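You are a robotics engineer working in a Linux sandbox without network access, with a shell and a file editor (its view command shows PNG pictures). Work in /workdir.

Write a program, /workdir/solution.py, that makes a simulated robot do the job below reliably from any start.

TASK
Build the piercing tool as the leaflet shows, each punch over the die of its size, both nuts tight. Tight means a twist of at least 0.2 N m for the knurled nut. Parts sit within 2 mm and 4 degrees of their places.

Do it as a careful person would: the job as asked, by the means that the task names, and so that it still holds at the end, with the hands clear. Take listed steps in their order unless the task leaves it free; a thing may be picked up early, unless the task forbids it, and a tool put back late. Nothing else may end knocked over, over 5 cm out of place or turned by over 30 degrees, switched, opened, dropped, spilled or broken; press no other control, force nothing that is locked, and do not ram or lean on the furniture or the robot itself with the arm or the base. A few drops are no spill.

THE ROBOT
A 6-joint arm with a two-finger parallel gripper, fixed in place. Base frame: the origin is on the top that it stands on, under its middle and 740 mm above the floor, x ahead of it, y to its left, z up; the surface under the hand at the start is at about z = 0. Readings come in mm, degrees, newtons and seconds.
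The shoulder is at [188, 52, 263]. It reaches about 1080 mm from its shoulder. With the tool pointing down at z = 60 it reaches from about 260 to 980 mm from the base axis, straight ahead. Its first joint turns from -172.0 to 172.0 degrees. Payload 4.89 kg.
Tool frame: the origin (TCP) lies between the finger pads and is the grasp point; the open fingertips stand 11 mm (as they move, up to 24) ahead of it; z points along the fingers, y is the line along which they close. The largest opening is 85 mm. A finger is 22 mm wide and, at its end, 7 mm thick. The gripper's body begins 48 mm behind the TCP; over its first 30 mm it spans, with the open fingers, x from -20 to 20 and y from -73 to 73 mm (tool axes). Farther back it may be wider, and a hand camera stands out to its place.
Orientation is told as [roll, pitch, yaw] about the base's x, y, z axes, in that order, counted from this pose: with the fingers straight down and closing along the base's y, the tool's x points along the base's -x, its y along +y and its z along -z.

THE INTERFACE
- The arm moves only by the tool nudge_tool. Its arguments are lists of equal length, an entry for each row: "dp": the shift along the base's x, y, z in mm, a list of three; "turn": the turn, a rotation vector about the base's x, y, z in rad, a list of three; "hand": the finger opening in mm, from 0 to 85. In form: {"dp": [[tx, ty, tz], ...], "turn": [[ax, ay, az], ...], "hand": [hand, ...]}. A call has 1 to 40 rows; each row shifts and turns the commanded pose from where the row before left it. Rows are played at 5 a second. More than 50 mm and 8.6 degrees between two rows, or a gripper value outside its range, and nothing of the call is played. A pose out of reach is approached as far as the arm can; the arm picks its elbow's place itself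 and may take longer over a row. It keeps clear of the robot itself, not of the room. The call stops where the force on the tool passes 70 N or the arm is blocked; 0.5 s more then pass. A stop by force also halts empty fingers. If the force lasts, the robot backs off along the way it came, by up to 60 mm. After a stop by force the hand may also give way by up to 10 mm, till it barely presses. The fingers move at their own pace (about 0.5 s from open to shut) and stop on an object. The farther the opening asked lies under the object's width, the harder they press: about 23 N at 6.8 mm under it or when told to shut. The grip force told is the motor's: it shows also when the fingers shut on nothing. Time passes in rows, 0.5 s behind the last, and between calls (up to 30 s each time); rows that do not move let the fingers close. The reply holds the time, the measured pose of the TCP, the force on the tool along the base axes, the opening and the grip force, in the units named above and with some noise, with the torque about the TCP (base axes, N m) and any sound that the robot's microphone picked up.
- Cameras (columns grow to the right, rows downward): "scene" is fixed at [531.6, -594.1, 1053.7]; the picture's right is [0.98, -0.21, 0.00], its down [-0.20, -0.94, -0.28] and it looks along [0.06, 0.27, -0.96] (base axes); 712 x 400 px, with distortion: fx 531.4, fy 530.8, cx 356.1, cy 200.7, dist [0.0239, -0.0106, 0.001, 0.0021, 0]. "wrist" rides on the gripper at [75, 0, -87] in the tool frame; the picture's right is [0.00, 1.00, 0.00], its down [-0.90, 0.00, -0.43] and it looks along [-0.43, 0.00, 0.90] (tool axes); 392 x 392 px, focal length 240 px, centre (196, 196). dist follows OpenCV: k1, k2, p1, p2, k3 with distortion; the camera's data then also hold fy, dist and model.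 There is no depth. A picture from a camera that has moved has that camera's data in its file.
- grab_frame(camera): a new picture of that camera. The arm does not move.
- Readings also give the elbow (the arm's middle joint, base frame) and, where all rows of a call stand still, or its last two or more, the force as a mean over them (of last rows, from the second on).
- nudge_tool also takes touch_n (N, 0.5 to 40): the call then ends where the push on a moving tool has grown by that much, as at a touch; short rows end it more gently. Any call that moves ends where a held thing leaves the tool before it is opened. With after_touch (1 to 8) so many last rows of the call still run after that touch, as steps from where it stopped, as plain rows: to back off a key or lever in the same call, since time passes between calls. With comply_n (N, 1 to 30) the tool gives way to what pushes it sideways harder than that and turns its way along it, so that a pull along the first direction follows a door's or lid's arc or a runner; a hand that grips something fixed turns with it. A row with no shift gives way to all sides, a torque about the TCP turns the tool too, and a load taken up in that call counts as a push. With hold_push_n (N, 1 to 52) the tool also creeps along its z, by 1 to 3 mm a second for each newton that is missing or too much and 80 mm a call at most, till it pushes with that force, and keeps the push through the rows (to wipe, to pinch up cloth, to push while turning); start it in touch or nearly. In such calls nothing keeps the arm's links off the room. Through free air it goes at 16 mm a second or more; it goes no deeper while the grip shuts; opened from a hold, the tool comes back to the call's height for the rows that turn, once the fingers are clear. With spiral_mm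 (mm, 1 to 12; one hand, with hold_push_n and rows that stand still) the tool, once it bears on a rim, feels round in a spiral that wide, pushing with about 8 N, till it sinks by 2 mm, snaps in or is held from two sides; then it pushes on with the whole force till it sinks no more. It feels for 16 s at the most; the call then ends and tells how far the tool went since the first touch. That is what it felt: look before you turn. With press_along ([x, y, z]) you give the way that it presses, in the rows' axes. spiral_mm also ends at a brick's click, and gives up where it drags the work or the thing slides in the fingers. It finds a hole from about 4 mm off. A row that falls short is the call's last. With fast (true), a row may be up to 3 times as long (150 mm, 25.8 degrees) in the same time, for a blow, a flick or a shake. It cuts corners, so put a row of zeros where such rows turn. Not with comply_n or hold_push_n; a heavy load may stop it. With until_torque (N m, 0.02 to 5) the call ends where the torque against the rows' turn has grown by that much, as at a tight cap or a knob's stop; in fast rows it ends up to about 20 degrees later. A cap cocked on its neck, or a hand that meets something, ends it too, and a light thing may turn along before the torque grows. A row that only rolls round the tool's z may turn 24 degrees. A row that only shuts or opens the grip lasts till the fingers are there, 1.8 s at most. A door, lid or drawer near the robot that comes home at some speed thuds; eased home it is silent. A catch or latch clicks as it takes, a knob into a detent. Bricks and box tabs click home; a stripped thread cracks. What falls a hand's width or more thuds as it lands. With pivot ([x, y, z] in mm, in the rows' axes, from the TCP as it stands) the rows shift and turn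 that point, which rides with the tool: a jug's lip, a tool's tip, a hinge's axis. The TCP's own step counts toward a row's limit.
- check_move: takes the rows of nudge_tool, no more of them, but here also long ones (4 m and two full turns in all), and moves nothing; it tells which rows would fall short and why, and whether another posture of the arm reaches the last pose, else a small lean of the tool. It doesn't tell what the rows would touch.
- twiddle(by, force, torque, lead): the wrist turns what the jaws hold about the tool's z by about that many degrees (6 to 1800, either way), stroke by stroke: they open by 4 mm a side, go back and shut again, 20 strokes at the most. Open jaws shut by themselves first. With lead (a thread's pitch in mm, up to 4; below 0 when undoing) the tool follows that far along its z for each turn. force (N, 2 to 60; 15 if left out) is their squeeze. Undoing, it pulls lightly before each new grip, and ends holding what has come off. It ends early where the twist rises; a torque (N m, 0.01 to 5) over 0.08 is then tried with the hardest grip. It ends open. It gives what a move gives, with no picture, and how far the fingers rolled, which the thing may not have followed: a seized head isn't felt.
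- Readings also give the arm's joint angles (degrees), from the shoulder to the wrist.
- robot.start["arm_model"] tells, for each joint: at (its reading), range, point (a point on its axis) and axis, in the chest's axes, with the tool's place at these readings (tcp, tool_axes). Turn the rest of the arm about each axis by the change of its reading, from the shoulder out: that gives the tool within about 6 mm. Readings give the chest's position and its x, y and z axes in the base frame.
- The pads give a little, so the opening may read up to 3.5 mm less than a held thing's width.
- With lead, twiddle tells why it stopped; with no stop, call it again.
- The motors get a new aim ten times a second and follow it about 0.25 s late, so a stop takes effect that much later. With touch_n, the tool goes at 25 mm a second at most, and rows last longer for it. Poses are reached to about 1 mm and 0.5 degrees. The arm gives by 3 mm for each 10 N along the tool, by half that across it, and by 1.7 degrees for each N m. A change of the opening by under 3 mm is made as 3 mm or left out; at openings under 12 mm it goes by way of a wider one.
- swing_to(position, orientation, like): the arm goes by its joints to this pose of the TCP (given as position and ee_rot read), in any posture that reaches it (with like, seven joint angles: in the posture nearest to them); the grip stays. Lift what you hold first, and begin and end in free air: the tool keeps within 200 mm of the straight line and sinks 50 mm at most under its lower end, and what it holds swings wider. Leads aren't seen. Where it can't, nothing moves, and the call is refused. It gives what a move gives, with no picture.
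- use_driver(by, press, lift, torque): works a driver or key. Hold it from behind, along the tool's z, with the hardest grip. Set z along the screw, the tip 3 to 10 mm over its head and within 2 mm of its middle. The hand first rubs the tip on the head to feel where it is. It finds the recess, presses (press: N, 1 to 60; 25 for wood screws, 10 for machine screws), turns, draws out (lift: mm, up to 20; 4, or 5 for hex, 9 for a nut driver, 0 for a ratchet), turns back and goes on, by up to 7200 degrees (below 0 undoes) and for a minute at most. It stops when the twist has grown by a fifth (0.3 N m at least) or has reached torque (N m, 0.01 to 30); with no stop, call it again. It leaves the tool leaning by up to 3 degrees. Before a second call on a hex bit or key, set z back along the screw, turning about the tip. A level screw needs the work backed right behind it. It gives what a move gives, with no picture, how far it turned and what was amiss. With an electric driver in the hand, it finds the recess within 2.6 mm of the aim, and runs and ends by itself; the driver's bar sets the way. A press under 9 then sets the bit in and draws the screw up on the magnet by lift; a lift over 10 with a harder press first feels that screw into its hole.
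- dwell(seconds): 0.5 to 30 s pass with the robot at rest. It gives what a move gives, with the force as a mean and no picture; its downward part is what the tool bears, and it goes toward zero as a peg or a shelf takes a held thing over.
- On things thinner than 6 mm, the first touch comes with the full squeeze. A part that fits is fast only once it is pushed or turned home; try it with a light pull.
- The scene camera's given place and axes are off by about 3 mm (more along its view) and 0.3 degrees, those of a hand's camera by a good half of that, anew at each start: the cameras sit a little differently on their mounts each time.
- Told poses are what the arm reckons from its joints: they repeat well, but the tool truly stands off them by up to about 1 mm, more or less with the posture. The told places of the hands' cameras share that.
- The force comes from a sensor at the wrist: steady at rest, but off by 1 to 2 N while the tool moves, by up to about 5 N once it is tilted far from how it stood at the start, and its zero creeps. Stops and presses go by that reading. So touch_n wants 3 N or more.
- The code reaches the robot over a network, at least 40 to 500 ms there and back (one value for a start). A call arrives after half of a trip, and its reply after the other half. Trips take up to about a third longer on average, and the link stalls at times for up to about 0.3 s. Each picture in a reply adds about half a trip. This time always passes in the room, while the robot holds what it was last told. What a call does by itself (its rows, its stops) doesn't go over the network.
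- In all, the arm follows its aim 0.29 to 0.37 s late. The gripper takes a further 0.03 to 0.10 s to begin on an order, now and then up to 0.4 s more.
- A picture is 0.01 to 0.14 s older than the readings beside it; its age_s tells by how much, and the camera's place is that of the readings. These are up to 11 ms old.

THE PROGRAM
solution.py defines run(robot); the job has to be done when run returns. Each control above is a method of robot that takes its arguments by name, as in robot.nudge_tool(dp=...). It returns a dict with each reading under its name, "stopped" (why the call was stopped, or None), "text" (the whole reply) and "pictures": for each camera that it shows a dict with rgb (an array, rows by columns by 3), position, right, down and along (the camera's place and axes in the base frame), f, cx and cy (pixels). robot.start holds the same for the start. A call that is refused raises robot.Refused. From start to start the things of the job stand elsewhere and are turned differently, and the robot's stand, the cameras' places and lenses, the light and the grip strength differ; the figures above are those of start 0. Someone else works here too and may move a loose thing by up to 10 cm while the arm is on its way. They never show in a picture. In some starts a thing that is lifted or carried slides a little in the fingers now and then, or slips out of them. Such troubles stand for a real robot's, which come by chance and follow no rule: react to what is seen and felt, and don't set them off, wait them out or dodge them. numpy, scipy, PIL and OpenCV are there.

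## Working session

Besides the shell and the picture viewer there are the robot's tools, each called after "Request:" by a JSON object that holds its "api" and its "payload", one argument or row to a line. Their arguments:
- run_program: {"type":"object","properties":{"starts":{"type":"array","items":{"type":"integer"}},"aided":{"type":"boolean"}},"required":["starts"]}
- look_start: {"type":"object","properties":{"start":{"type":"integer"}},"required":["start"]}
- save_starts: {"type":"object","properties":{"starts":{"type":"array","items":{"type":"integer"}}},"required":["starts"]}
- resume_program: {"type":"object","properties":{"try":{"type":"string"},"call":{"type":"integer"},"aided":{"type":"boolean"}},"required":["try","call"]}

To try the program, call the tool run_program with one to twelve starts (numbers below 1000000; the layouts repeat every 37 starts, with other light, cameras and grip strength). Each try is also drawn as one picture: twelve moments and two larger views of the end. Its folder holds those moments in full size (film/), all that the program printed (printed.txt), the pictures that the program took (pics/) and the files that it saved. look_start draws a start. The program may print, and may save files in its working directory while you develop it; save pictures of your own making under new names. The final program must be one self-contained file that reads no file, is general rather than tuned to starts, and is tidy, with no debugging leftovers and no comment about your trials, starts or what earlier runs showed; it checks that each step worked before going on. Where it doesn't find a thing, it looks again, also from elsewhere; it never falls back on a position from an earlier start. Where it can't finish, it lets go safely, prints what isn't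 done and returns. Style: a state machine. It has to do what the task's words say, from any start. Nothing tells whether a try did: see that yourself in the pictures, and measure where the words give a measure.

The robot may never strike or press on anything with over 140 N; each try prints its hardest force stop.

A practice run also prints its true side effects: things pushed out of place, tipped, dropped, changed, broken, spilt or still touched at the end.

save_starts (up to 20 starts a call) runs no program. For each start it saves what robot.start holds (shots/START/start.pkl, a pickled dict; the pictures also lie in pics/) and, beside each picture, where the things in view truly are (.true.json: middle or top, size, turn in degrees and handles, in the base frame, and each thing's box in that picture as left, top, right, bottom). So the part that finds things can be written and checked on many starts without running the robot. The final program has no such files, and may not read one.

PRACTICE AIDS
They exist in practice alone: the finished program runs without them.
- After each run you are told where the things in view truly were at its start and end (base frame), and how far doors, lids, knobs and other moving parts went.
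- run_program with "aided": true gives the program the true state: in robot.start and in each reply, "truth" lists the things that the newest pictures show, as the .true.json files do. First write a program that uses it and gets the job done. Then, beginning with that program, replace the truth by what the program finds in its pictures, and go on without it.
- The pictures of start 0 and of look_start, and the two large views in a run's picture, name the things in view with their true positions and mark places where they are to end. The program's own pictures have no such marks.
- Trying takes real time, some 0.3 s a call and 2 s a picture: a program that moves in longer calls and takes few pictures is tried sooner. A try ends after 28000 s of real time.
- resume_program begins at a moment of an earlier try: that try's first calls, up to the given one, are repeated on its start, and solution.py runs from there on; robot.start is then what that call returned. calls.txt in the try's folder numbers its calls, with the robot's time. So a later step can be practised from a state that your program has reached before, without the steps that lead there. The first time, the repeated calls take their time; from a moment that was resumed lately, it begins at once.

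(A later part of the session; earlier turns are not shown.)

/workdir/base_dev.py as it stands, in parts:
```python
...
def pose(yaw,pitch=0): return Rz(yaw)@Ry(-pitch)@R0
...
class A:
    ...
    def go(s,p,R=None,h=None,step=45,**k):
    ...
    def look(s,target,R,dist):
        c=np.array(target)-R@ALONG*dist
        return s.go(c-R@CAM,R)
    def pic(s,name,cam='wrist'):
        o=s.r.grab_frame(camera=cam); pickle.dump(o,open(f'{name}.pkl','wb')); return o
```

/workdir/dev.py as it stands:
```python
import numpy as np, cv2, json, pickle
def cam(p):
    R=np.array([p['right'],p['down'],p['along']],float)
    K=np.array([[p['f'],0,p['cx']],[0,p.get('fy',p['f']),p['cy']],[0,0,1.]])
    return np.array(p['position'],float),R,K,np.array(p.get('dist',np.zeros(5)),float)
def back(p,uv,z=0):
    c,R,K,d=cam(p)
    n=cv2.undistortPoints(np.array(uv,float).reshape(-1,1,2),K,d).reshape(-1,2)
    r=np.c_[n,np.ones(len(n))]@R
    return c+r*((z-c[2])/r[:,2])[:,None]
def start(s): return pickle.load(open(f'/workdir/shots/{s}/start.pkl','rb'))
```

Request:
{"api": "run_program", "payload": {
  "starts": [0],
  "aided": true
}}

```text
start 0: the program ran to its end; ended at 43 s after 33 calls; force stops 0; side effects: none; picture: runs/004_start0/film.png
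truly, at the start (base frame, mm): guide pillar middle [750.0, -240.0, 48.0], turned 0.0 degrees; guide pillar middle [795.0, -240.0, 48.0], turned 0.0 degrees; small die bush middle [926.0, -433.0, 9.0], turned -23.0 degrees; medium die bush middle [771.0, -297.0, 9.0], turned -175.0 degrees; large die bush middle [906.0, -186.0, 9.0], turned -30.0 degrees; die plate middle [270.0, -298.0, 15.0], turned 0.0 degrees; stripper plate middle [272.0, -445.0, 15.0], turned 3.0 degrees; die spring middle [701.0, -448.0, 15.0], turned 85.0 degrees; die spring middle [606.0, -140.0, 15.0], turned -159.0 degrees; punch plate middle [270.0, -224.0, 29.0], turned 0.0 degrees; small punch middle [885.0, -240.0, 31.0], turned 0.0 degrees; medium punch middle [660.0, -498.0, 27.0], turned -105.0 degrees; large punch middle [816.0, -395.0, 27.0], turned -152.0 degrees; backing plate middle [503.0, -465.0, 5.0], turned -121.0 degrees; knurled nut middle [677.0, -232.0, 9.0], turned 14.0 degrees; knurled nut middle [724.0, -301.0, 9.0], turned -60.0 degrees
truly, at the end (base frame, mm): guide pillar middle [750.0, -240.0, 48.0], turned 0.0 degrees; guide pillar middle [795.0, -240.0, 48.0], turned 0.0 degrees; small die bush middle [926.0, -433.0, 9.0], turned -23.0 degrees; medium die bush middle [771.0, -297.0, 9.0], turned -175.0 degrees; large die bush middle [906.0, -186.0, 9.0], turned -30.0 degrees; die plate middle [270.0, -298.0, 15.0], turned 0.0 degrees; stripper plate middle [272.0, -445.0, 15.0], turned 3.0 degrees; die spring middle [701.0, -448.0, 15.0], turned 85.0 degrees; die spring middle [606.0, -140.0, 15.0], turned -159.0 degrees; punch plate middle [270.0, -224.0, 29.0], turned 0.0 degrees; small punch middle [885.0, -240.0, 31.0], turned 0.0 degrees; medium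 punch middle [660.0, -498.0, 27.0], turned -105.0 degrees; large punch middle [816.0, -395.0, 27.0], turned -152.0 degrees; backing plate middle [503.0, -465.0, 5.0], turned -121.0 degrees; knurled nut middle [677.0, -232.0, 9.0], turned 14.0 degrees; knurled nut middle [724.0, -301.0, 9.0], turned -60.0 degrees
 [101.0, -40.1, 683.9]
joints allow a turn about the tool's z of: [310.0, -30.0]
chest position: [0.2, -0.2, 262.9]
chest axes: [[1.0, 0.0, 0.0], [0.0, 1.0, 0.0], [0.0, 0.0, 1.0]]
dict_keys(['stopped', 'text', 'clock', 'position', 'ee_rot', 'ft_force', 'moment', 'opening', 'grip_force', 'joint angles', 'elbow', "joints allow a turn about the tool's z of", 'chest position', 'chest axes', 'truth', 'pictures'])
go [510.  -10.4 259.3] [  0. -22.  90.] -> [508.8, -9.7, 259.4] [0.1, -21.8, 90.1] [1.1, 0.0, 0.9] 85.2 None 5.7 []
go [650.  -10.4 259.3] [  0. -22.  90.] -> [649.2, -9.1, 259.2] [0.3, -21.9, 90.0] [1.0, 0.6, 1.1] 85.2 None 7.7 []
go [790.  -10.4 259.3] [  0. -22.  90.] -> [789.5, -10.1, 259.4] [0.3, -21.9, 90.0] [1.1, 0.4, 1.6] 85.2 None 9.7 []
go [510.  -57.9 173.5] [  0. -12.  90.] -> [508.5, -57.5, 173.4] [-0.2, -12.3, 89.9] [1.0, -0.2, 0.7] 85.2 None 12.3 []
go [650.  -57.9 173.5] [  0. -12.  90.] -> [649.3, -56.9, 173.2] [0.1, -12.0, 90.0] [0.5, 0.0, 0.7] 85.2 None 14.3 []
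go [790.  -57.9 173.5] [  0. -12.  90.] -> [788.7, -57.4, 173.3] [0.0, -12.0, 90.0] [0.6, 0.6, 0.3] 85.2 None 16.3 []
taken
dict_keys(['stopped', 'text', 'taken', 'truth', 'pictures'])
go [ 600 -330  250] [ 0.  0. 90.] -> [598.3, -329.1, 250.6] [-0.2, -0.2, 90.0] [-0.3, 0.4, 0.0] 85.2 None 19.1 []
go [ 555.  -299.6  109.2] [ 0.  25.4 90. ] -> [553.7, -298.9, 110.6] [0.0, 25.3, 90.1] [-1.5, -0.9, -0.3] 85.2 None 21.0 []
go [ 555.  -327.9   86.6] [ 0.  0. 90.] -> [554.0, -327.9, 87.3] [-0.2, 0.0, 90.1] [0.3, 0.0, 0.5] 85.2 None 23.0 []
go [ 557.1 -330.    86.6] [0. 0. 0.] -> [556.6, -329.4, 86.5] [-0.1, -0.2, 0.1] [-0.2, 0.1, 0.3] 85.2 None 26.6 []
go [ 700 -300  200] [ 0.  0. 90.] -> [699.3, -299.6, 201.0] [0.3, 0.2, 90.2] [-0.6, 0.3, -0.4] 85.2 None 30.2 []
go [ 800.  -266.9  130.4] [  0. -10.  90.] -> [798.6, -266.3, 131.4] [0.1, -10.0, 90.2] [0.7, 0.2, 1.0] 85.2 None 31.7 []
go [ 720.  -291.1   92.2] [  0. -10.  90.] -> [718.8, -290.9, 93.4] [-0.2, -10.1, 90.2] [0.6, 0.8, 0.9] 85.2 None 33.5 []
go [ 680.  -469.5   75.9] [  0. -10.  90.] -> [678.5, -469.6, 76.8] [-0.1, -10.1, 90.2] [0.9, 1.4, 0.9] 85.2 None 35.8 []
go [ 500 -400  200] [ 0.  0. 90.] -> [498.5, -400.3, 200.8] [0.0, 0.2, 90.1] [-0.6, 0.1, 0.3] 85.2 None 38.2 []
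go [ 270.  -266.5  104.6] [ 0.  0. 90.] -> [268.7, -265.6, 105.6] [0.0, 0.1, 90.1] [0.1, -0.1, 0.5] 85.2 None 40.5 []
go [ 270.  -436.5  104.6] [ 0.  0. 90.] -> [268.9, -436.3, 105.5] [0.2, -0.1, 90.1] [-0.1, 0.9, 0.1] 85.2 None 42.5 []
36.37472200393677
```

```bash
cd /workdir; ls runs/004_start0 runs/004_start0/*/ | head -80; head -30 runs/004_start0/printed.txt | cut -c1-250; head -5 runs/004_start0/calls.txt | cut -c1-250; python3 -c "
from dev import *
import glob
d='runs/004_start0/'
f=glob.glob(d+'**/leaf0.pkl',recursive=True)[0][:-9]
ims=[pickle.load(open(f+f'leaf{i}.pkl','rb'))['pictures']['wrist']['rgb'][::-1,::-1,::-1] for i in range(6)]
im=np.vstack([np.hstack(ims[:3]),np.hstack(ims[3:])])
cv2.imwrite('tmp/a.png',cv2.resize(im,None,fx=1.6,fy=1.6,interpolation=cv2.INTER_CUBIC))
"
```

```text
runs/004_start0:
base0.pkl
base1.pkl
base2.pkl
calls.txt
film
film.png
holder.pkl
leaf0.pkl
leaf1.pkl
leaf2.pkl
leaf3.pkl
leaf4.pkl
leaf5.pkl
nuts.pkl
pics
printed.txt
rack.pkl
rack2.pkl
scene1.pkl
solution.py
spring.pkl

runs/004_start0/film/:
00_0s.png
01_6s.png
02_6s.png
03_12s.png
04_19s.png
05_19s.png
06_19s.png
07_27s.png
08_32s.png
09_38s.png
10_38s.png
11_43s.png

runs/004_start0/pics/:
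000_scene.json
000_scene.png
000_wrist.json
000_wrist.png
004_wrist.json
004_wrist.png
006_wrist.json
006_wrist.png
008_wrist.json
008_wrist.png
011_wrist.json
011_wrist.png
013_wrist.json
013_wrist.png
015_wrist.json
015_wrist.png
018_scene.json
018_scene.png
020_wrist.json
020_wrist.png
022_wrist.json
022_wrist.png
025_wrist.json
025_wrist.png
029_wrist.json
029_wrist.png
031_wrist.json
031_wrist.png
033_wrist.json
033_wrist.png
037_wrist.json
037_wrist.png
039_wrist.json
039_wrist.png
go [ 500 -330  330] [ 0.  0. 90.] -> [500.0, -329.8, 330.0] [-0.2, 0.1, 90.1] [-0.7, -0.6, 0.1] 85.2 None 3.2 []
clock: 3.2
position: [500.0, -329.8, 330.0]
ee_rot: [-0.2, 0.1, 90.1]
ft_force: [-0.7, -0.6, 0.1]
moment: [0.06, -0.12, -0.01]
opening: 85.2
grip_force: 0.1
joint angles: [-51.0, 7.7, 0.0, 99.0, 106.9, 89.9, -141.1]
elbow: [101.0, -40.1, 683.9]
joints allow a turn about the tool's z of: [310.0, -30.0]
chest position: [0.2, -0.2, 262.9]
chest axes: [[1.0, 0.0, 0.0], [0.0, 1.0, 0.0], [0.0, 0.0, 1.0]]
dict_keys(['stopped', 'text', 'clock', 'position', 'ee_rot', 'ft_force', 'moment', 'opening', 'grip_force', 'joint angles', 'elbow', "joints allow a turn about the tool's z of", 'chest position', 'chest axes', 'truth', 'pictures'])
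go [510.  -10.4 259.3] [  0. -22.  90.] -> [508.8, -9.7, 259.4] [0.1, -21.8, 90.1] [1.1, 0.0, 0.9] 85.2 None 5.7 []
go [650.  -10.4 259.3] [  0. -22.  90.] -> [649.2, -9.1, 259.2] [0.3, -21.9, 90.0] [1.0, 0.6, 1.1] 85.2 None 7.7 []
go [790.  -10.4 259.3] [  0. -22.  90.] -> [789.5, -10.1, 259.4] [0.3, -21.9, 90.0] [1.1, 0.4, 1.6] 85.2 None 9.7 []
go [510.  -57.9 173.5] [  0. -12.  90.] -> [508.5, -57.5, 173.4] [-0.2, -12.3, 89.9] [1.0, -0.2, 0.7] 85.2 None 12.3 []
go [650.  -57.9 173.5] [  0. -12.  90.] -> [649.3, -56.9, 173.2] [0.1, -12.0, 90.0] [0.5, 0.0, 0.7] 85.2 None 14.3 []
go [790.  -57.9 173.5] [  0. -12.  90.] -> [788.7, -57.4, 173.3] [0.0, -12.0, 90.0] [0.6, 0.6, 0.3] 85.2 None 16.3 []
taken
dict_keys(['stopped', 'text', 'taken', 'truth', 'pictures'])
go [ 600 -330  250] [ 0.  0. 90.] -> [598.3, -329.1, 250.6] [-0.2, -0.2, 90.0] [-0.3, 0.4, 0.0] 85.2 None 19.1 []
go [ 555.  -299.6  109.2] [ 0.  25.4 90. ] -> [553.7, -298.9, 110.6] [0.0, 25.3, 90.1] [-1.5, -0.9, -0.3] 85.2 None 21.0 []
go [ 555.  -327.9   86.6] [ 0.  0. 90.] -> [554.0, -327.9, 87.3] [-0.2, 0.0, 90.1] [0.3, 0.0, 0.5] 85.2 None 23.0 []
go [ 557.1 -330.    86.6] [0. 0. 0.] -> [556.6, -329.4, 86.5] [-0.1, -0.2, 0.1] [-0.2, 0.1, 0.3] 85.2 None 26.6 []
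go [ 700 -300  200] [ 0.  0. 90.] -> [699.3, -299.6, 201.0] [0.3, 0.2, 90.2] [-0.6, 0.3, -0.4] 85.2 None 30.2 []
go [ 800.  -266.9  130.4] [  0. -10.  90.] -> [798.6, -266.3, 131.4] [0.1, -10.0, 90.2] [0.7, 0.2, 1.0] 85.2 None 31.7 []
go [ 720.  -291.1   92.2] [  0. -10.  90.] -> [718.8, -290.9, 93.4] [-0.2, -10.1, 90.2] [0.6, 0.8, 0.9] 85.2 None 33.5 []
go [ 680.  -469.5   75.9] [  0. -10.  90.] -> [678.5, -469.6, 76.8] [-0.1, -10.1, 90.2] [0.9, 1.4, 0.9] 85.2 None 35.8 []
1 3.2 s nudge_tool
2 5.7 s nudge_tool
3 5.9 s grab_frame
4 7.7 s nudge_tool
5 7.9 s grab_frame
```

View /workdir/tmp/a.png

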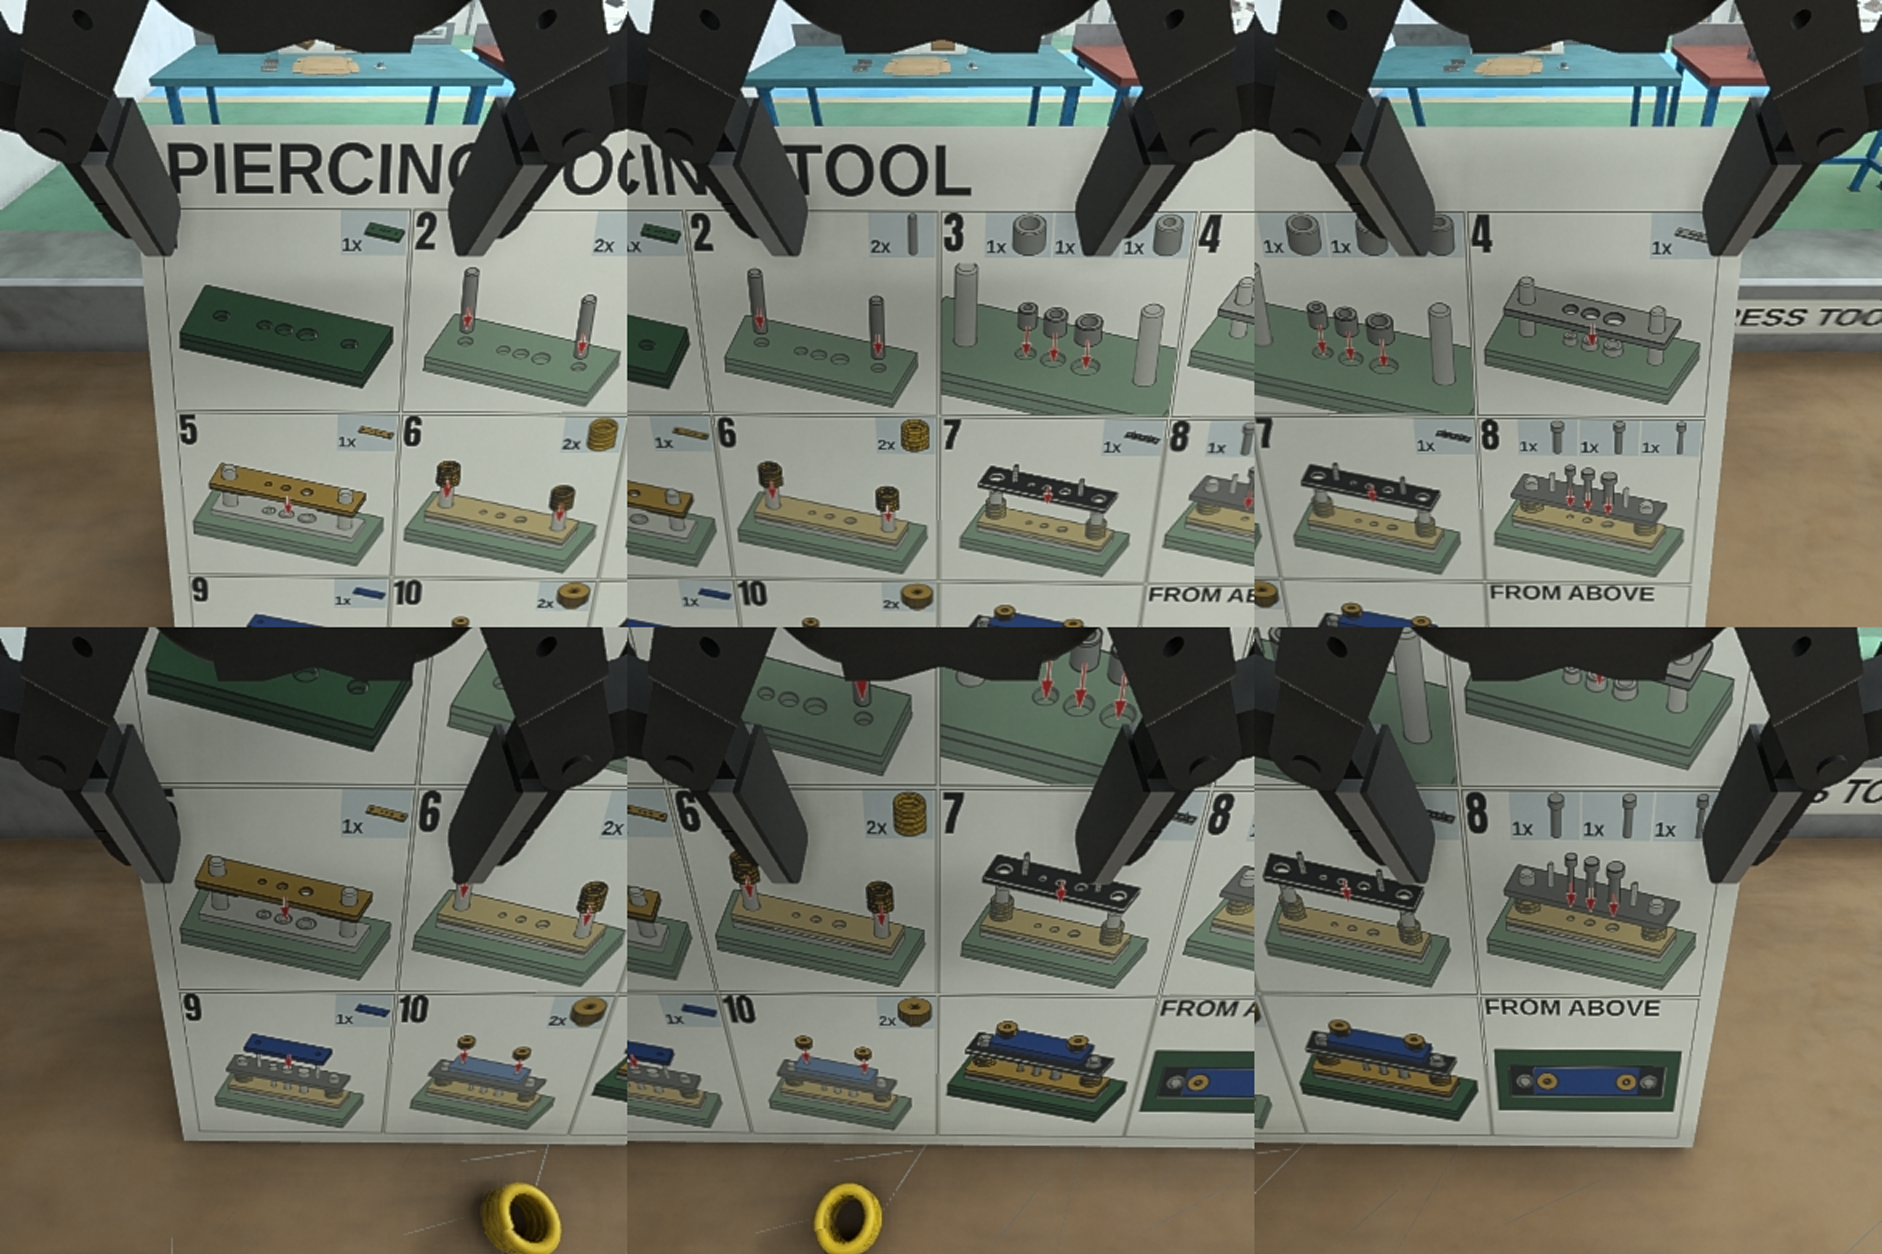

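```bash
cd /workdir; python3 -c "
from dev import *
f='runs/004_start0/'
N=['base0','base1','holder','nuts','rack','rack2']
ims=[pickle.load(open(f+f'{n}.pkl','rb'))['pictures']['wrist']['rgb'][::-1,::-1,::-1] for n in N]
im=np.vstack([np.hstack(ims[:3]),np.hstack(ims[3:])])
cv2.imwrite('tmp/a.png',cv2.resize(im,None,fx=1.6,fy=1.6,interpolation=cv2.INTER_CUBIC))
o=pickle.load(open(f+'base1.pkl','rb'));print(o['truth'], o['taken']); print({k:v for k,v in o['pictures']['wrist'].items() if k!='rgb'})
"
```

```text
[{'name': 'guide pillar', 'centre': [750.0, -240.0, 48.0], 'size': [16.0, 16.0, 87.0], 'yaw': 0.0, 'tilt': 0, 'foot_top_z': [4.0, 91.0]}, {'name': 'guide pillar', 'centre': [795.0, -240.0, 48.0], 'size': [16.0, 16.0, 87.0], 'yaw': 0.0, 'tilt': 0, 'foot_top_z': [4.0, 91.0]}, {'name': 'small die bush', 'centre': [926.0, -433.0, 9.0], 'size': [14.0, 14.0, 17.0], 'yaw': -23.0, 'tilt': 0, 'foot_top_z': [0.0, 17.0]}, {'name': 'medium die bush', 'centre': [771.0, -297.0, 9.0], 'size': [17.0, 17.0, 17.0], 'yaw': -175.0, 'tilt': 0, 'foot_top_z': [0.0, 17.0]}, {'name': 'large die bush', 'centre': [906.0, -186.0, 9.0], 'size': [20.0, 20.0, 17.0], 'yaw': -30.0, 'tilt': 0, 'foot_top_z': [0.0, 17.0]}, {'name': 'die plate', 'centre': [270.0, -298.0, 15.0], 'size': [180.0, 46.0, 9.0], 'yaw': 0.0, 'tilt': 0, 'foot_top_z': [10.0, 19.0]}, {'name': 'stripper plate', 'centre': [272.0, -445.0, 15.0], 'size': [180.0, 46.0, 10.0], 'yaw': 3.0, 'tilt': 0, 'foot_top_z': [10.0, 20.0]}, {'name': 'die spring', 'centre': [701.0, -448.0, 15.0], 'size': [27.0, 26.0, 30.0], 'yaw': 85.0, 'tilt': 0, 'foot_top_z': [0.0, 30.0]}, {'name': 'die spring', 'centre': [606.0, -140.0, 15.0], 'size': [27.0, 26.0, 30.0], 'yaw': -159.0, 'tilt': 0, 'foot_top_z': [0.0, 30.0]}, {'name': 'punch plate', 'centre': [270.0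, -224.0, 29.0], 'size': [180.0, 46.0, 38.0], 'yaw': 0.0, 'tilt': 0, 'foot_top_z': [10.0, 48.0]}, {'name': 'small punch', 'centre': [885.0, -240.0, 31.0], 'size': [12.0, 12.0, 53.0], 'yaw': 0.0, 'tilt': 0, 'foot_top_z': [4.0, 57.0]}, {'name': 'medium punch', 'centre': [660.0, -498.0, 27.0], 'size': [15.0, 15.0, 53.0], 'yaw': -105.0, 'tilt': 0, 'foot_top_z': [0.0, 53.0]}, {'name': 'large punch', 'centre': [816.0, -395.0, 27.0], 'size': [18.0, 18.0, 53.0], 'yaw': -152.0, 'tilt': 0, 'foot_top_z': [0.0, 53.0]}, {'name': 'backing plate', 'centre': [503.0, -465.0, 5.0], 'size': [122.0, 40.0, 10.0], 'yaw': -121.0, 'tilt': 0, 'foot_top_z': [0.0, 10.0]}, {'name': 'knurled nut', 'centre': [724.0, -301.0, 9.0], 'size': [25.0, 25.0, 18.0], 'yaw': -60.0, 'tilt': 0, 'foot_top_z': [0.0, 18.0]}, {'name': 'tool bolster', 'centre': [550.0, -330.0, 11.0], 'size': [210.0, 90.0, 22.0], 'yaw': 0.0, 'tilt': 0, 'foot_top_z': [0.0, 22.0]}] 
{'position': array([ 553.7, -402.2,  175. ]), 'right': array([-1.    , -0.0023, -0.0041]), 'down': array([-0.0038,  0.9021,  0.4315]), 'along': array([ 0.0028,  0.4315, -0.9021]), 'f': 240.4, 'cx': 196.0, 'cy': 196.0, 'age_s': 0.029}
```

View /workdir/tmp/a.png

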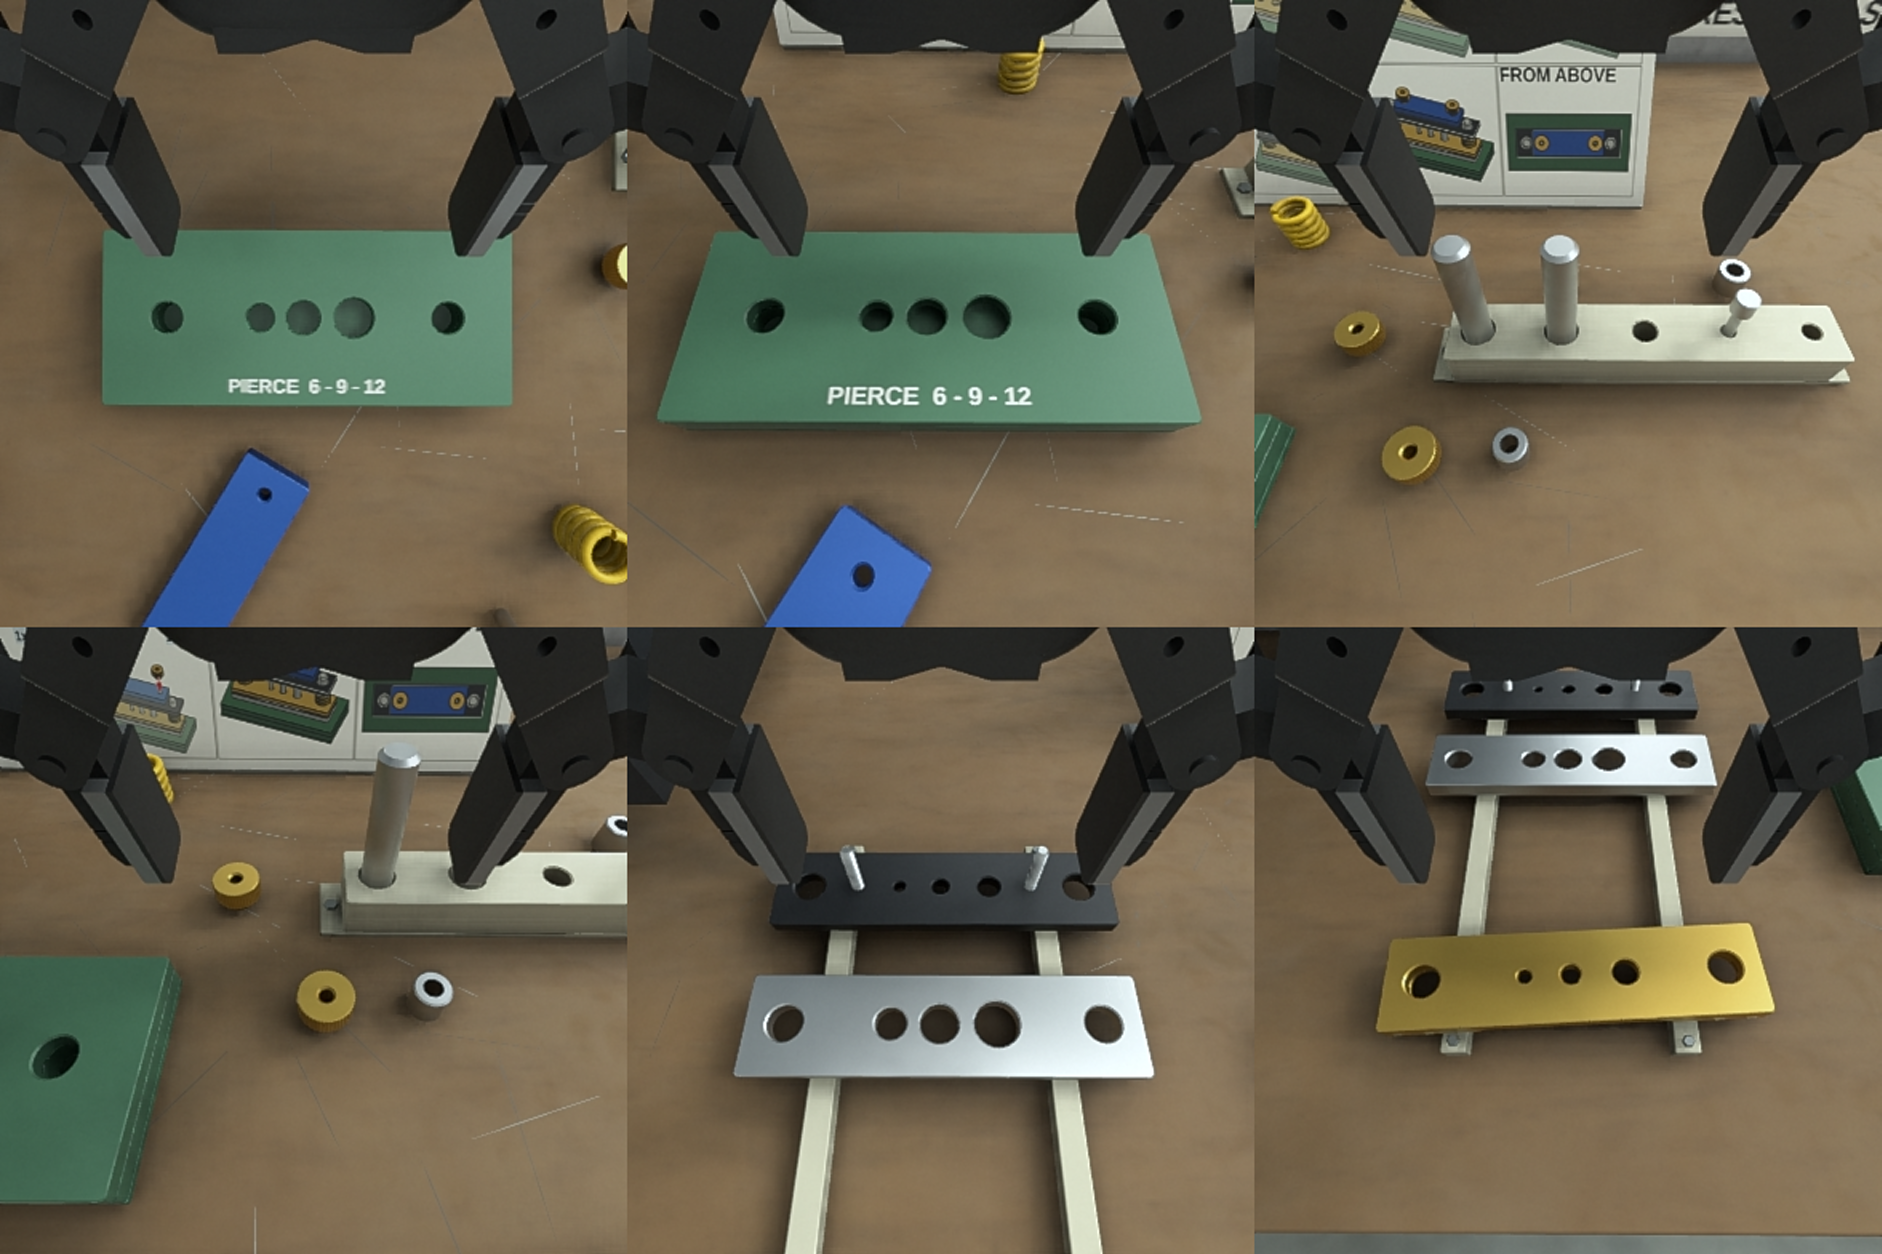

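```bash
cd /workdir
cat base_dev.py > solution.py; cat >> solution.py <<'EOF'
def run(robot):
    a=A(robot)
    def still(n=3): 
        return robot.nudge_tool(dp=[[0,0,0]]*n,turn=[[0,0,0]]*n,hand=[a.h]*n)
    def lk(name,t,R,d):
        a.look(t,R,d); o=still(); p=robot.grab_frame(camera='wrist'); p['state']=o; pickle.dump(p,open(name+'.pkl','wb')); print(name,o['position'],o['ee_rot'])
    a.go([500,-330,250],pose(0,0))
    for i,(y,pt,d) in enumerate([(0,0,190),(0,-20,170),(90,0,170),(90,-25,150),(-90,0,170),(-90,-25,190),(-170,0,190),(-45,15,220),(45,0,260)]):
        lk(f'bol{i}',[550,-330,22],pose(y,pt),d)
    a.go([500,-330,150],pose(90,0))
    lk('die0',[270,-298,19],pose(90,-25),150)
    lk('die1',[270,-298,19],pose(90,15),160)
    lk('pp0',[270,-230,20],pose(90,-25),160)
    lk('pp1',[270,-224,20],pose(90,20),160)
    lk('str0',[272,-445,20],pose(90,-25),150)
    lk('str1',[272,-445,20],pose(90,20),160)
    lk('back0',[503,-465,10],pose(60,-25),140)
    lk('back1',[503,-465,10],pose(-30,10),150)
    a.go([600,-430,150],pose(0,0))
    lk('mp0',[660,-498,35],pose(0,0),150)
    lk('mp1',[660,-498,35],pose(-40,35),150)
    a.go([700,-430,150],pose(0,0))
    lk('lp0',[816,-395,35],pose(0,0),150)
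    lk('lp1',[816,-395,35],pose(0,35),150)
    a.go([700,-350,150],pose(0,0))
    lk('nut0',[724,-301,10],pose(30,0),150)
    lk('nut1',[724,-301,10],pose(20,35),160)
    a.go([750,-330,170],pose(90,0))
    lk('pil0',[775,-240,70],pose(90,10),170)
    lk('sp0',[885,-240,40],pose(90,10),150)
    a.go([600,-400,300],pose(0,0))
    for h in (85,60,46,26,16,0):
        a.go(a.p,h=h); o=still(5); p=robot.grab_frame(camera='wrist'); p['state']=o; pickle.dump(p,open(f'open{h}.pkl','wb'));print(o['opening'],o['grip_force'])
    a.go([600,-400,500],pose(0,0),85)
    a.go([680,-480,620],pose(0,80),85); still(); o=a.pic('hand0','scene')
    a.go([680,-480,620],Rot.from_euler('x',-80,degrees=True).as_matrix()@pose(0,80),30); still(); o=a.pic('hand1','scene')
    a.go([680,-480,620],Rot.from_euler('x',-170,degrees=True).as_matrix()@pose(0,80),30); still(); o=a.pic('hand2','scene')
EOF
```

```text
(no output)
```

Request:
{"api": "run_program", "payload": {
  "starts": [0],
  "aided": true
}}

```text
start 0: the program ran to its end; ended at 156 s after 110 calls; force stops 0; side effects: none; picture: runs/005_start0/film.png
truly, at the start (base frame, mm): guide pillar middle [750.0, -240.0, 48.0], turned 0.0 degrees; guide pillar middle [795.0, -240.0, 48.0], turned 0.0 degrees; small die bush middle [926.0, -433.0, 9.0], turned -23.0 degrees; medium die bush middle [771.0, -297.0, 9.0], turned -175.0 degrees; large die bush middle [906.0, -186.0, 9.0], turned -30.0 degrees; die plate middle [270.0, -298.0, 15.0], turned 0.0 degrees; stripper plate middle [272.0, -445.0, 15.0], turned 3.0 degrees; die spring middle [701.0, -448.0, 15.0], turned 85.0 degrees; die spring middle [606.0, -140.0, 15.0], turned -159.0 degrees; punch plate middle [270.0, -224.0, 29.0], turned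 0.0 degrees; small punch middle [885.0, -240.0, 31.0], turned 0.0 degrees; medium punch middle [660.0, -498.0, 27.0], turned -105.0 degrees; large punch middle [816.0, -395.0, 27.0], turned -152.0 degrees; backing plate middle [503.0, -465.0, 5.0], turned -121.0 degrees; knurled nut middle [677.0, -232.0, 9.0], turned 14.0 degrees; knurled nut middle [724.0, -301.0, 9.0], turned -60.0 degrees
truly, at the end (base frame, mm): guide pillar middle [750.0, -240.0, 48.0], turned 0.0 degrees; guide pillar middle [795.0, -240.0, 48.0], turned 0.0 degrees; small die bush middle [926.0, -433.0, 9.0], turned -23.0 degrees; medium die bush middle [771.0, -297.0, 9.0], turned -175.0 degrees; large die bush middle [906.0, -186.0, 9.0], turned -30.0 degrees; die plate middle [270.0, -298.0, 15.0], turned 0.0 degrees; die spring middle [606.0, -140.0, 15.0], turned -159.0 degrees; punch plate middle [270.0, -224.0, 29.0], turned 0.0 degrees; small punch middle [885.0, -240.0, 31.0], turned 0.0 degrees; medium punch middle [660.0, -498.0, 27.0], turned -105.0 degrees; large punch middle [816.0, -395.0, 27.0], turned -152.0 degrees; backing plate middle [503.0, -465.0, 5.0], turned -121.0 degrees; knurled nut middle [677.0, -232.0, 9.0], turned 14.0 degrees
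 -12.2, 0.0] [-1.1, 0.6, 0.8] 85.2 None 91.1 []
lp0 [833.6, -428.2, 87.8] [-0.1, -12.4, 0.0]
go [ 796.9 -395.    80.9] [  0. -35.   0.] -> [803.7, -427.8, 86.2] [-0.4, -47.3, 0.4] [-2.9, 0.7, 0.5] 85.2 None 94.7 []
lp1 [803.7, -427.9, 85.8] [-0.2, -47.3, 0.3]
go [ 700 -350  150] [0. 0. 0.] -> [706.7, -383.2, 154.6] [0.1, -12.4, 0.0] [-0.7, 0.3, 0.3] 85.2 None 98.4 []
go [ 733.2 -295.7   58.5] [ 0.  0. 30.] -> [740.0, -328.7, 62.9] [0.0, -12.2, 30.1] [0.0, 0.5, 1.2] 85.2 None 100.1 []
nut0 [739.9, -328.8, 63.0] [0.0, -12.3, 30.0]
go [ 697.9 -310.5   60.8] [ -0. -35.  20.] -> [705.1, -344.2, 65.6] [-0.3, -47.2, 20.2] [-1.8, 1.2, 1.5] 85.2 None 103.8 []
nut1 [705.2, -344.1, 65.4] [-0.1, -47.2, 20.1]
go [ 750 -330  170] [ 0.  0. 90.] -> [756.4, -363.0, 174.8] [0.0, -12.5, 90.0] [0.2, 0.4, 0.8] 85.2 None 108.4 []
go [ 775.  -249.5  135.9] [  0. -10.  90.] -> [781.6, -282.7, 140.4] [-0.1, -22.1, 90.0] [1.0, 1.0, 1.4] 85.2 None 109.9 []
pil0 [781.6, -282.7, 140.3] [-0.2, -22.2, 90.0]
go [ 885.  -237.9   89.6] [  0. -10.  90.] -> [891.4, -270.4, 94.5] [-0.1, -22.1, 90.1] [0.5, 0.8, 1.9] 85.2 None 113.2 []
sp0 [891.4, -270.6, 94.3] [-0.2, -22.1, 90.1]
go [ 600 -400  300] [0. 0. 0.] -> [605.5, -433.1, 304.0] [-0.2, -12.5, 0.2] [-0.9, 1.1, 0.1] 85.2 None 118.3 []
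go [ 600. -400.  300.] [0. 0. 0.] -> [605.8, -433.2, 303.6] [-0.3, -12.4, 0.3] [-0.9, 0.7, -0.1] 85.2 None 119.3 []
85.2 0.0
go [ 600. -400.  300.] [0. 0. 0.] -> [605.8, -433.2, 303.7] [-0.3, -12.4, 0.3] [-0.9, 0.7, 0.1] 60.0 None 122.8 []
60.0 0.0
go [ 600. -400.  300.] [0. 0. 0.] -> [605.8, -433.2, 303.6] [-0.3, -12.4, 0.3] [-1.0, 0.8, 0.2] 46.0 None 126.3 []
46.0 0.1
go [ 600. -400.  300.] [0. 0. 0.] -> [605.8, -433.2, 303.6] [-0.3, -12.4, 0.3] [-0.9, 0.9, -0.1] 26.0 None 129.8 []
26.0 0.1
go [ 600. -400.  300.] [0. 0. 0.] -> [605.8, -433.3, 303.6] [-0.3, -12.4, 0.3] [-0.9, 0.6, 0.0] 16.0 None 133.2 []
16.0 0.0
go [ 600. -400.  300.] [0. 0. 0.] -> [605.8, -433.3, 303.6] [-0.3, -12.4, 0.3] [-0.9, 0.8, 0.0] 0.0 None 136.7 []
0.0 18.0
go [ 600 -400  500] [0. 0. 0.] -> [605.7, -433.2, 503.8] [-0.1, -12.2, 0.1] [-1.1, 0.4, 0.1] 85.2 None 140.8 []
go [ 680 -480  620] [  0. -80.   0.] -> [685.6, -512.9, 623.7] [-172.6, -88.0, 172.4] [-5.7, 0.7, 2.6] 85.2 None 143.9 []
go [ 680 -480  620] [-88.2  -9.8  79.8] -> [686.5, -513.9, 624.1] [-90.6, -9.7, 92.3] [-5.4, 0.7, 2.1] 30.5 None 148.6 []
go [ 680 -480  620] [-134.6   75.9   44.6] -> [686.2, -513.1, 623.9] [-76.0, 80.0, 104.3] [-5.3, 0.8, 1.5] 30.5 None 153.6 []
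```

Request:
{"api": "save_starts", "payload": {
  "starts": [39,40,41,42,43,44,45,46,47,48,49,87,124,161,73,110,69,72,1005,100012]
}}

```text
shots/39: start.pkl, pics/000_scene.true.json, pics/000_wrist.true.json
shots/40: start.pkl, pics/000_scene.true.json, pics/000_wrist.true.json
shots/41: start.pkl, pics/000_scene.true.json, pics/000_wrist.true.json
shots/42: start.pkl, pics/000_scene.true.json, pics/000_wrist.true.json
shots/43: start.pkl, pics/000_scene.true.json, pics/000_wrist.true.json
shots/44: start.pkl, pics/000_scene.true.json, pics/000_wrist.true.json
shots/45: start.pkl, pics/000_scene.true.json, pics/000_wrist.true.json
shots/46: start.pkl, pics/000_scene.true.json, pics/000_wrist.true.json
shots/47: start.pkl, pics/000_scene.true.json, pics/000_wrist.true.json
shots/48: start.pkl, pics/000_scene.true.json, pics/000_wrist.true.json
shots/49: start.pkl, pics/000_scene.true.json, pics/000_wrist.true.json
shots/87: start.pkl, pics/000_scene.true.json, pics/000_wrist.true.json
shots/124: start.pkl, pics/000_scene.true.json, pics/000_wrist.true.json
shots/161: start.pkl, pics/000_scene.true.json, pics/000_wrist.true.json
shots/73: start.pkl, pics/000_scene.true.json, pics/000_wrist.true.json
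shots/110: start.pkl, pics/000_scene.true.json, pics/000_wrist.true.json
shots/69: start.pkl, pics/000_scene.true.json, pics/000_wrist.true.json
shots/72: start.pkl, pics/000_scene.true.json, pics/000_wrist.true.json
shots/1005: start.pkl, pics/000_scene.true.json, pics/000_wrist.true.json
start 100012: the simulator could not run this start; take another
```

```bash
cd /workdir; grep -v '^[a-z]*[0-9] ' runs/005_start0/printed.txt | cut -c1-220 | sed -n 1,24p; python3 - <<'EOF'
import json,os,numpy as np,pickle
for s in (2,39,3,40,5,42,12,49,50,87,124,161,36,73,110,32,69,35,72):
    T=json.load(open(f'/workdir/shots/{s}/pics/000_scene.true.json'))['things']
    print(s,s%37,T[0]['centre'],T[0]['yaw'],T[2]['centre'],T[4]['centre'])
o=pickle.load(open('/workdir/runs/005_start0/bol6.pkl','rb'));print(o['state']['text'])
EOF
```

```text
go [ 500 -330  250] [0. 0. 0.] -> [500.1, -329.5, 250.3] [-0.2, 0.2, 0.0] [0.1, 0.0, -0.1] 85.2 None 1.6 []
go [ 543.5 -330.   106.6] [0. 0. 0.] -> [543.9, -330.0, 106.7] [0.0, 0.1, 0.0] [-0.3, -0.3, 0.6] 85.2 None 3.3 []
go [ 574.7 -330.    83.8] [ 0. 20.  0.] -> [575.0, -330.3, 84.5] [0.0, 20.1, -0.1] [0.5, -0.5, 0.4] 85.2 None 6.6 []
go [ 550.  -327.9   88.6] [ 0.  0. 90.] -> [549.5, -327.4, 88.9] [0.1, -0.1, 90.1] [0.1, -0.3, 0.5] 85.2 None 11.7 []
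go [ 550.  -299.8   61.5] [-0. 25. 90.] -> [549.8, -299.8, 61.9] [-0.1, 25.1, 89.9] [-2.0, -1.3, -0.2] 85.2 None 15.1 []
go [ 550.  -332.1   88.6] [  0.   0. -90.] -> [549.8, -331.6, 89.1] [0.1, -0.1, -89.9] [0.0, 0.0, 0.0] 85.2 None 22.4 []
go [ 550.  -359.9  101.5] [  0.  25. -90.] -> [549.7, -360.0, 101.9] [-0.1, 25.0, -89.8] [1.1, 1.6, 1.4] 85.2 None 25.9 []
go [ 556.4 -328.9  106.6] [   0.    0. -170.] -> [556.7, -329.2, 107.4] [0.1, 0.3, -170.0] [-0.5, -0.3, 0.3] 85.2 None 30.8 []
go [ 516.3 -296.3  124.9] [  0. -15. -45.] -> [516.1, -296.8, 125.2] [-0.1, -15.0, -44.9] [-1.1, -0.6, 0.0] 85.2 None 36.6 []
go [ 524.2 -355.8  169.9] [ 0.  0. 45.] -> [524.0, -356.4, 169.7] [0.1, -0.1, 45.0] [0.0, 0.7, 0.0] 85.2 None 41.7 []
go [ 500 -330  150] [ 0.  0. 90.] -> [500.3, -331.0, 149.8] [0.1, -0.1, 90.0] [0.2, -0.4, 1.1] 85.2 None 45.6 []
go [ 270.  -267.8   58.5] [-0. 25. 90.] -> [276.2, -270.1, 60.8] [-0.1, 24.2, 90.3] [-1.8, -0.8, -0.3] 85.2 None 47.7 []
go [ 270.  -306.7   76.2] [  0. -15.  90.] -> [276.3, -309.0, 78.7] [0.0, -15.4, 90.1] [1.0, 1.1, 0.8] 85.2 None 51.5 []
go [ 270.  -199.9   69.5] [-0. 25. 90.] -> [276.9, -233.7, 74.4] [0.1, 12.6, 90.2] [-1.2, -1.1, -0.4] 85.2 None 55.2 []
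go [ 270.  -237.7   76.3] [  0. -20.  90.] -> [276.9, -271.3, 81.4] [-0.2, -32.2, 90.1] [1.5, 1.7, 1.5] 85.2 None 59.2 []
go [ 272.  -414.8   59.5] [-0. 25. 90.] -> [278.2, -447.7, 64.0] [0.1, 12.6, 90.1] [-0.8, 0.2, 0.3] 85.2 None 63.0 []
go [ 272.  -458.7   76.3] [  0. -20.  90.] -> [278.8, -491.8, 80.8] [0.0, -32.3, 90.3] [1.4, 1.7, 1.7] 85.2 None 67.1 []
go [ 518.1 -438.8   39.5] [ 0. 25. 60.] -> [524.8, -472.2, 43.4] [0.1, 12.7, 60.0] [-1.3, -0.6, -0.4] 85.2 None 71.2 []
go [ 504.8 -466.    59.6] [ -0. -10. -30.] -> [511.4, -499.7, 64.4] [0.1, -22.3, -29.7] [-1.3, 0.5, 0.0] 85.2 None 76.3 []
go [ 600 -430  150] [0. 0. 0.] -> [607.0, -463.4, 154.6] [-0.2, -12.1, -0.1] [-0.9, 0.1, 0.6] 85.2 None 79.8 []
go [ 670.7 -498.    83.5] [0. 0. 0.] -> [677.5, -531.9, 87.5] [0.1, -12.2, 0.0] [-1.0, 0.9, 1.1] 85.2 None 81.2 []
go [ 645.4 -485.7   80.9] [  0. -35. -40.] -> [652.4, -519.3, 85.1] [-0.4, -47.2, -39.7] [-4.3, -0.7, -0.1] 85.2 None 85.3 []
go [ 700 -430  150] [0. 0. 0.] -> [706.8, -463.3, 154.0] [-0.2, -12.5, 0.1] [-0.9, 0.2, 0.3] 85.2 None 89.4 []
go [ 826.7 -395.    83.5] [0. 0. 0.] -> [833.8, -428.2, 88.0] [-0.1, -12.2, 0.0] [-1.1, 0.6, 0.8] 85.2 None 91.1 []
2 2 [240.0, -350.0, 48.0] 90.0 [398.0, -185.0, 9.0] [232.0, -493.0, 9.0]
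39 2 [240.0, -350.0, 48.0] 90.0 [398.0, -185.0, 9.0] [232.0, -493.0, 9.0]
3 3 [240.0, -350.0, 48.0] 90.0 [378.0, -690.0, 9.0] [467.0, -710.0, 9.0]
40 3 [240.0, -350.0, 48.0] 90.0 [378.0, -690.0, 9.0] [467.0, -710.0, 9.0]
5 5 [750.0, -240.0, 48.0] 0.0 [629.0, -254.0, 9.0] [970.0, -479.0, 9.0]
42 5 [750.0, -240.0, 48.0] 0.0 [629.0, -254.0, 9.0] [970.0, -479.0, 9.0]
12 12 [240.0, -350.0, 48.0] 90.0 [461.0, -474.0, 9.0] [316.0, -409.0, 9.0]
49 12 [240.0, -350.0, 48.0] 90.0 [461.0, -474.0, 9.0] [316.0, -409.0, 9.0]
50 13 [346.0, -148.0, 48.0] 135.0 [230.0, 127.0, 9.0] [175.0, -82.0, 9.0]
87 13 [346.0, -148.0, 48.0] 135.0 [230.0, 127.0, 9.0] [175.0, -82.0, 9.0]
124 13 [346.0, -148.0, 48.0] 135.0 [230.0, 127.0, 9.0] [175.0, -82.0, 9.0]
161 13 [346.0, -148.0, 48.0] 135.0 [230.0, 127.0, 9.0] [175.0, -82.0, 9.0]
36 36 [148.0, 347.0, 48.0] -135.0 [152.0, 399.0, 9.0] [-60.0, 316.0, 9.0]
73 36 [148.0, 347.0, 48.0] -135.0 [152.0, 399.0, 9.0] [-60.0, 316.0, 9.0]
110 36 [148.0, 347.0, 48.0] -135.0 [152.0, 399.0, 9.0] [-60.0, 316.0, 9.0]
32 32 [240.0, -350.0, 48.0] 90.0 [514.0, -308.0, 9.0] [460.0, -294.0, 9.0]
69 32 [240.0, -350.0, 48.0] 90.0 [514.0, -308.0, 9.0] [460.0, -294.0, 9.0]
35 35 [240.0, -350.0, 48.0] 90.0 [169.0, -388.0, 9.0] [283.0, -114.0, 9.0]
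72 35 [240.0, -350.0, 48.0] 90.0 [169.0, -388.0, 9.0] [283.0, -114.0, 9.0]
clock: 32.2
position: [556.7, -329.3, 107.3]
ee_rot: [0.1, 0.3, -170.0]
ft_force: [-0.6, -0.3, 0.2]
mean force: [-0.65, -0.29, 0.34]
moment: [0.02, -0.12, -0.01]
opening: 85.2
grip_force: 0.0
joint angles: [-46.6, 29.5, 0.0, 106.9, 136.6, 89.8, 123.4]
elbow: [209.0, -147.0, 632.8]
joints allow a turn about the tool's z of: [50.0, -290.0]
chest position: [0.2, -0.2, 262.9]
chest axes: [[1.0, 0.0, 0.0], [0.0, 1.0, 0.0], [0.0, 0.0, 1.0]]
```

```bash
cd /workdir; python3 -c "
from dev import *
f='runs/005_start0/'
ims=[pickle.load(open(f+f'hand{n}.pkl','rb'))['pictures']['scene']['rgb'][:,100:612,::-1] for n in range(3)]
cv2.imwrite('tmp/a.png',np.hstack(ims))
"
```

```text
(no output)
```

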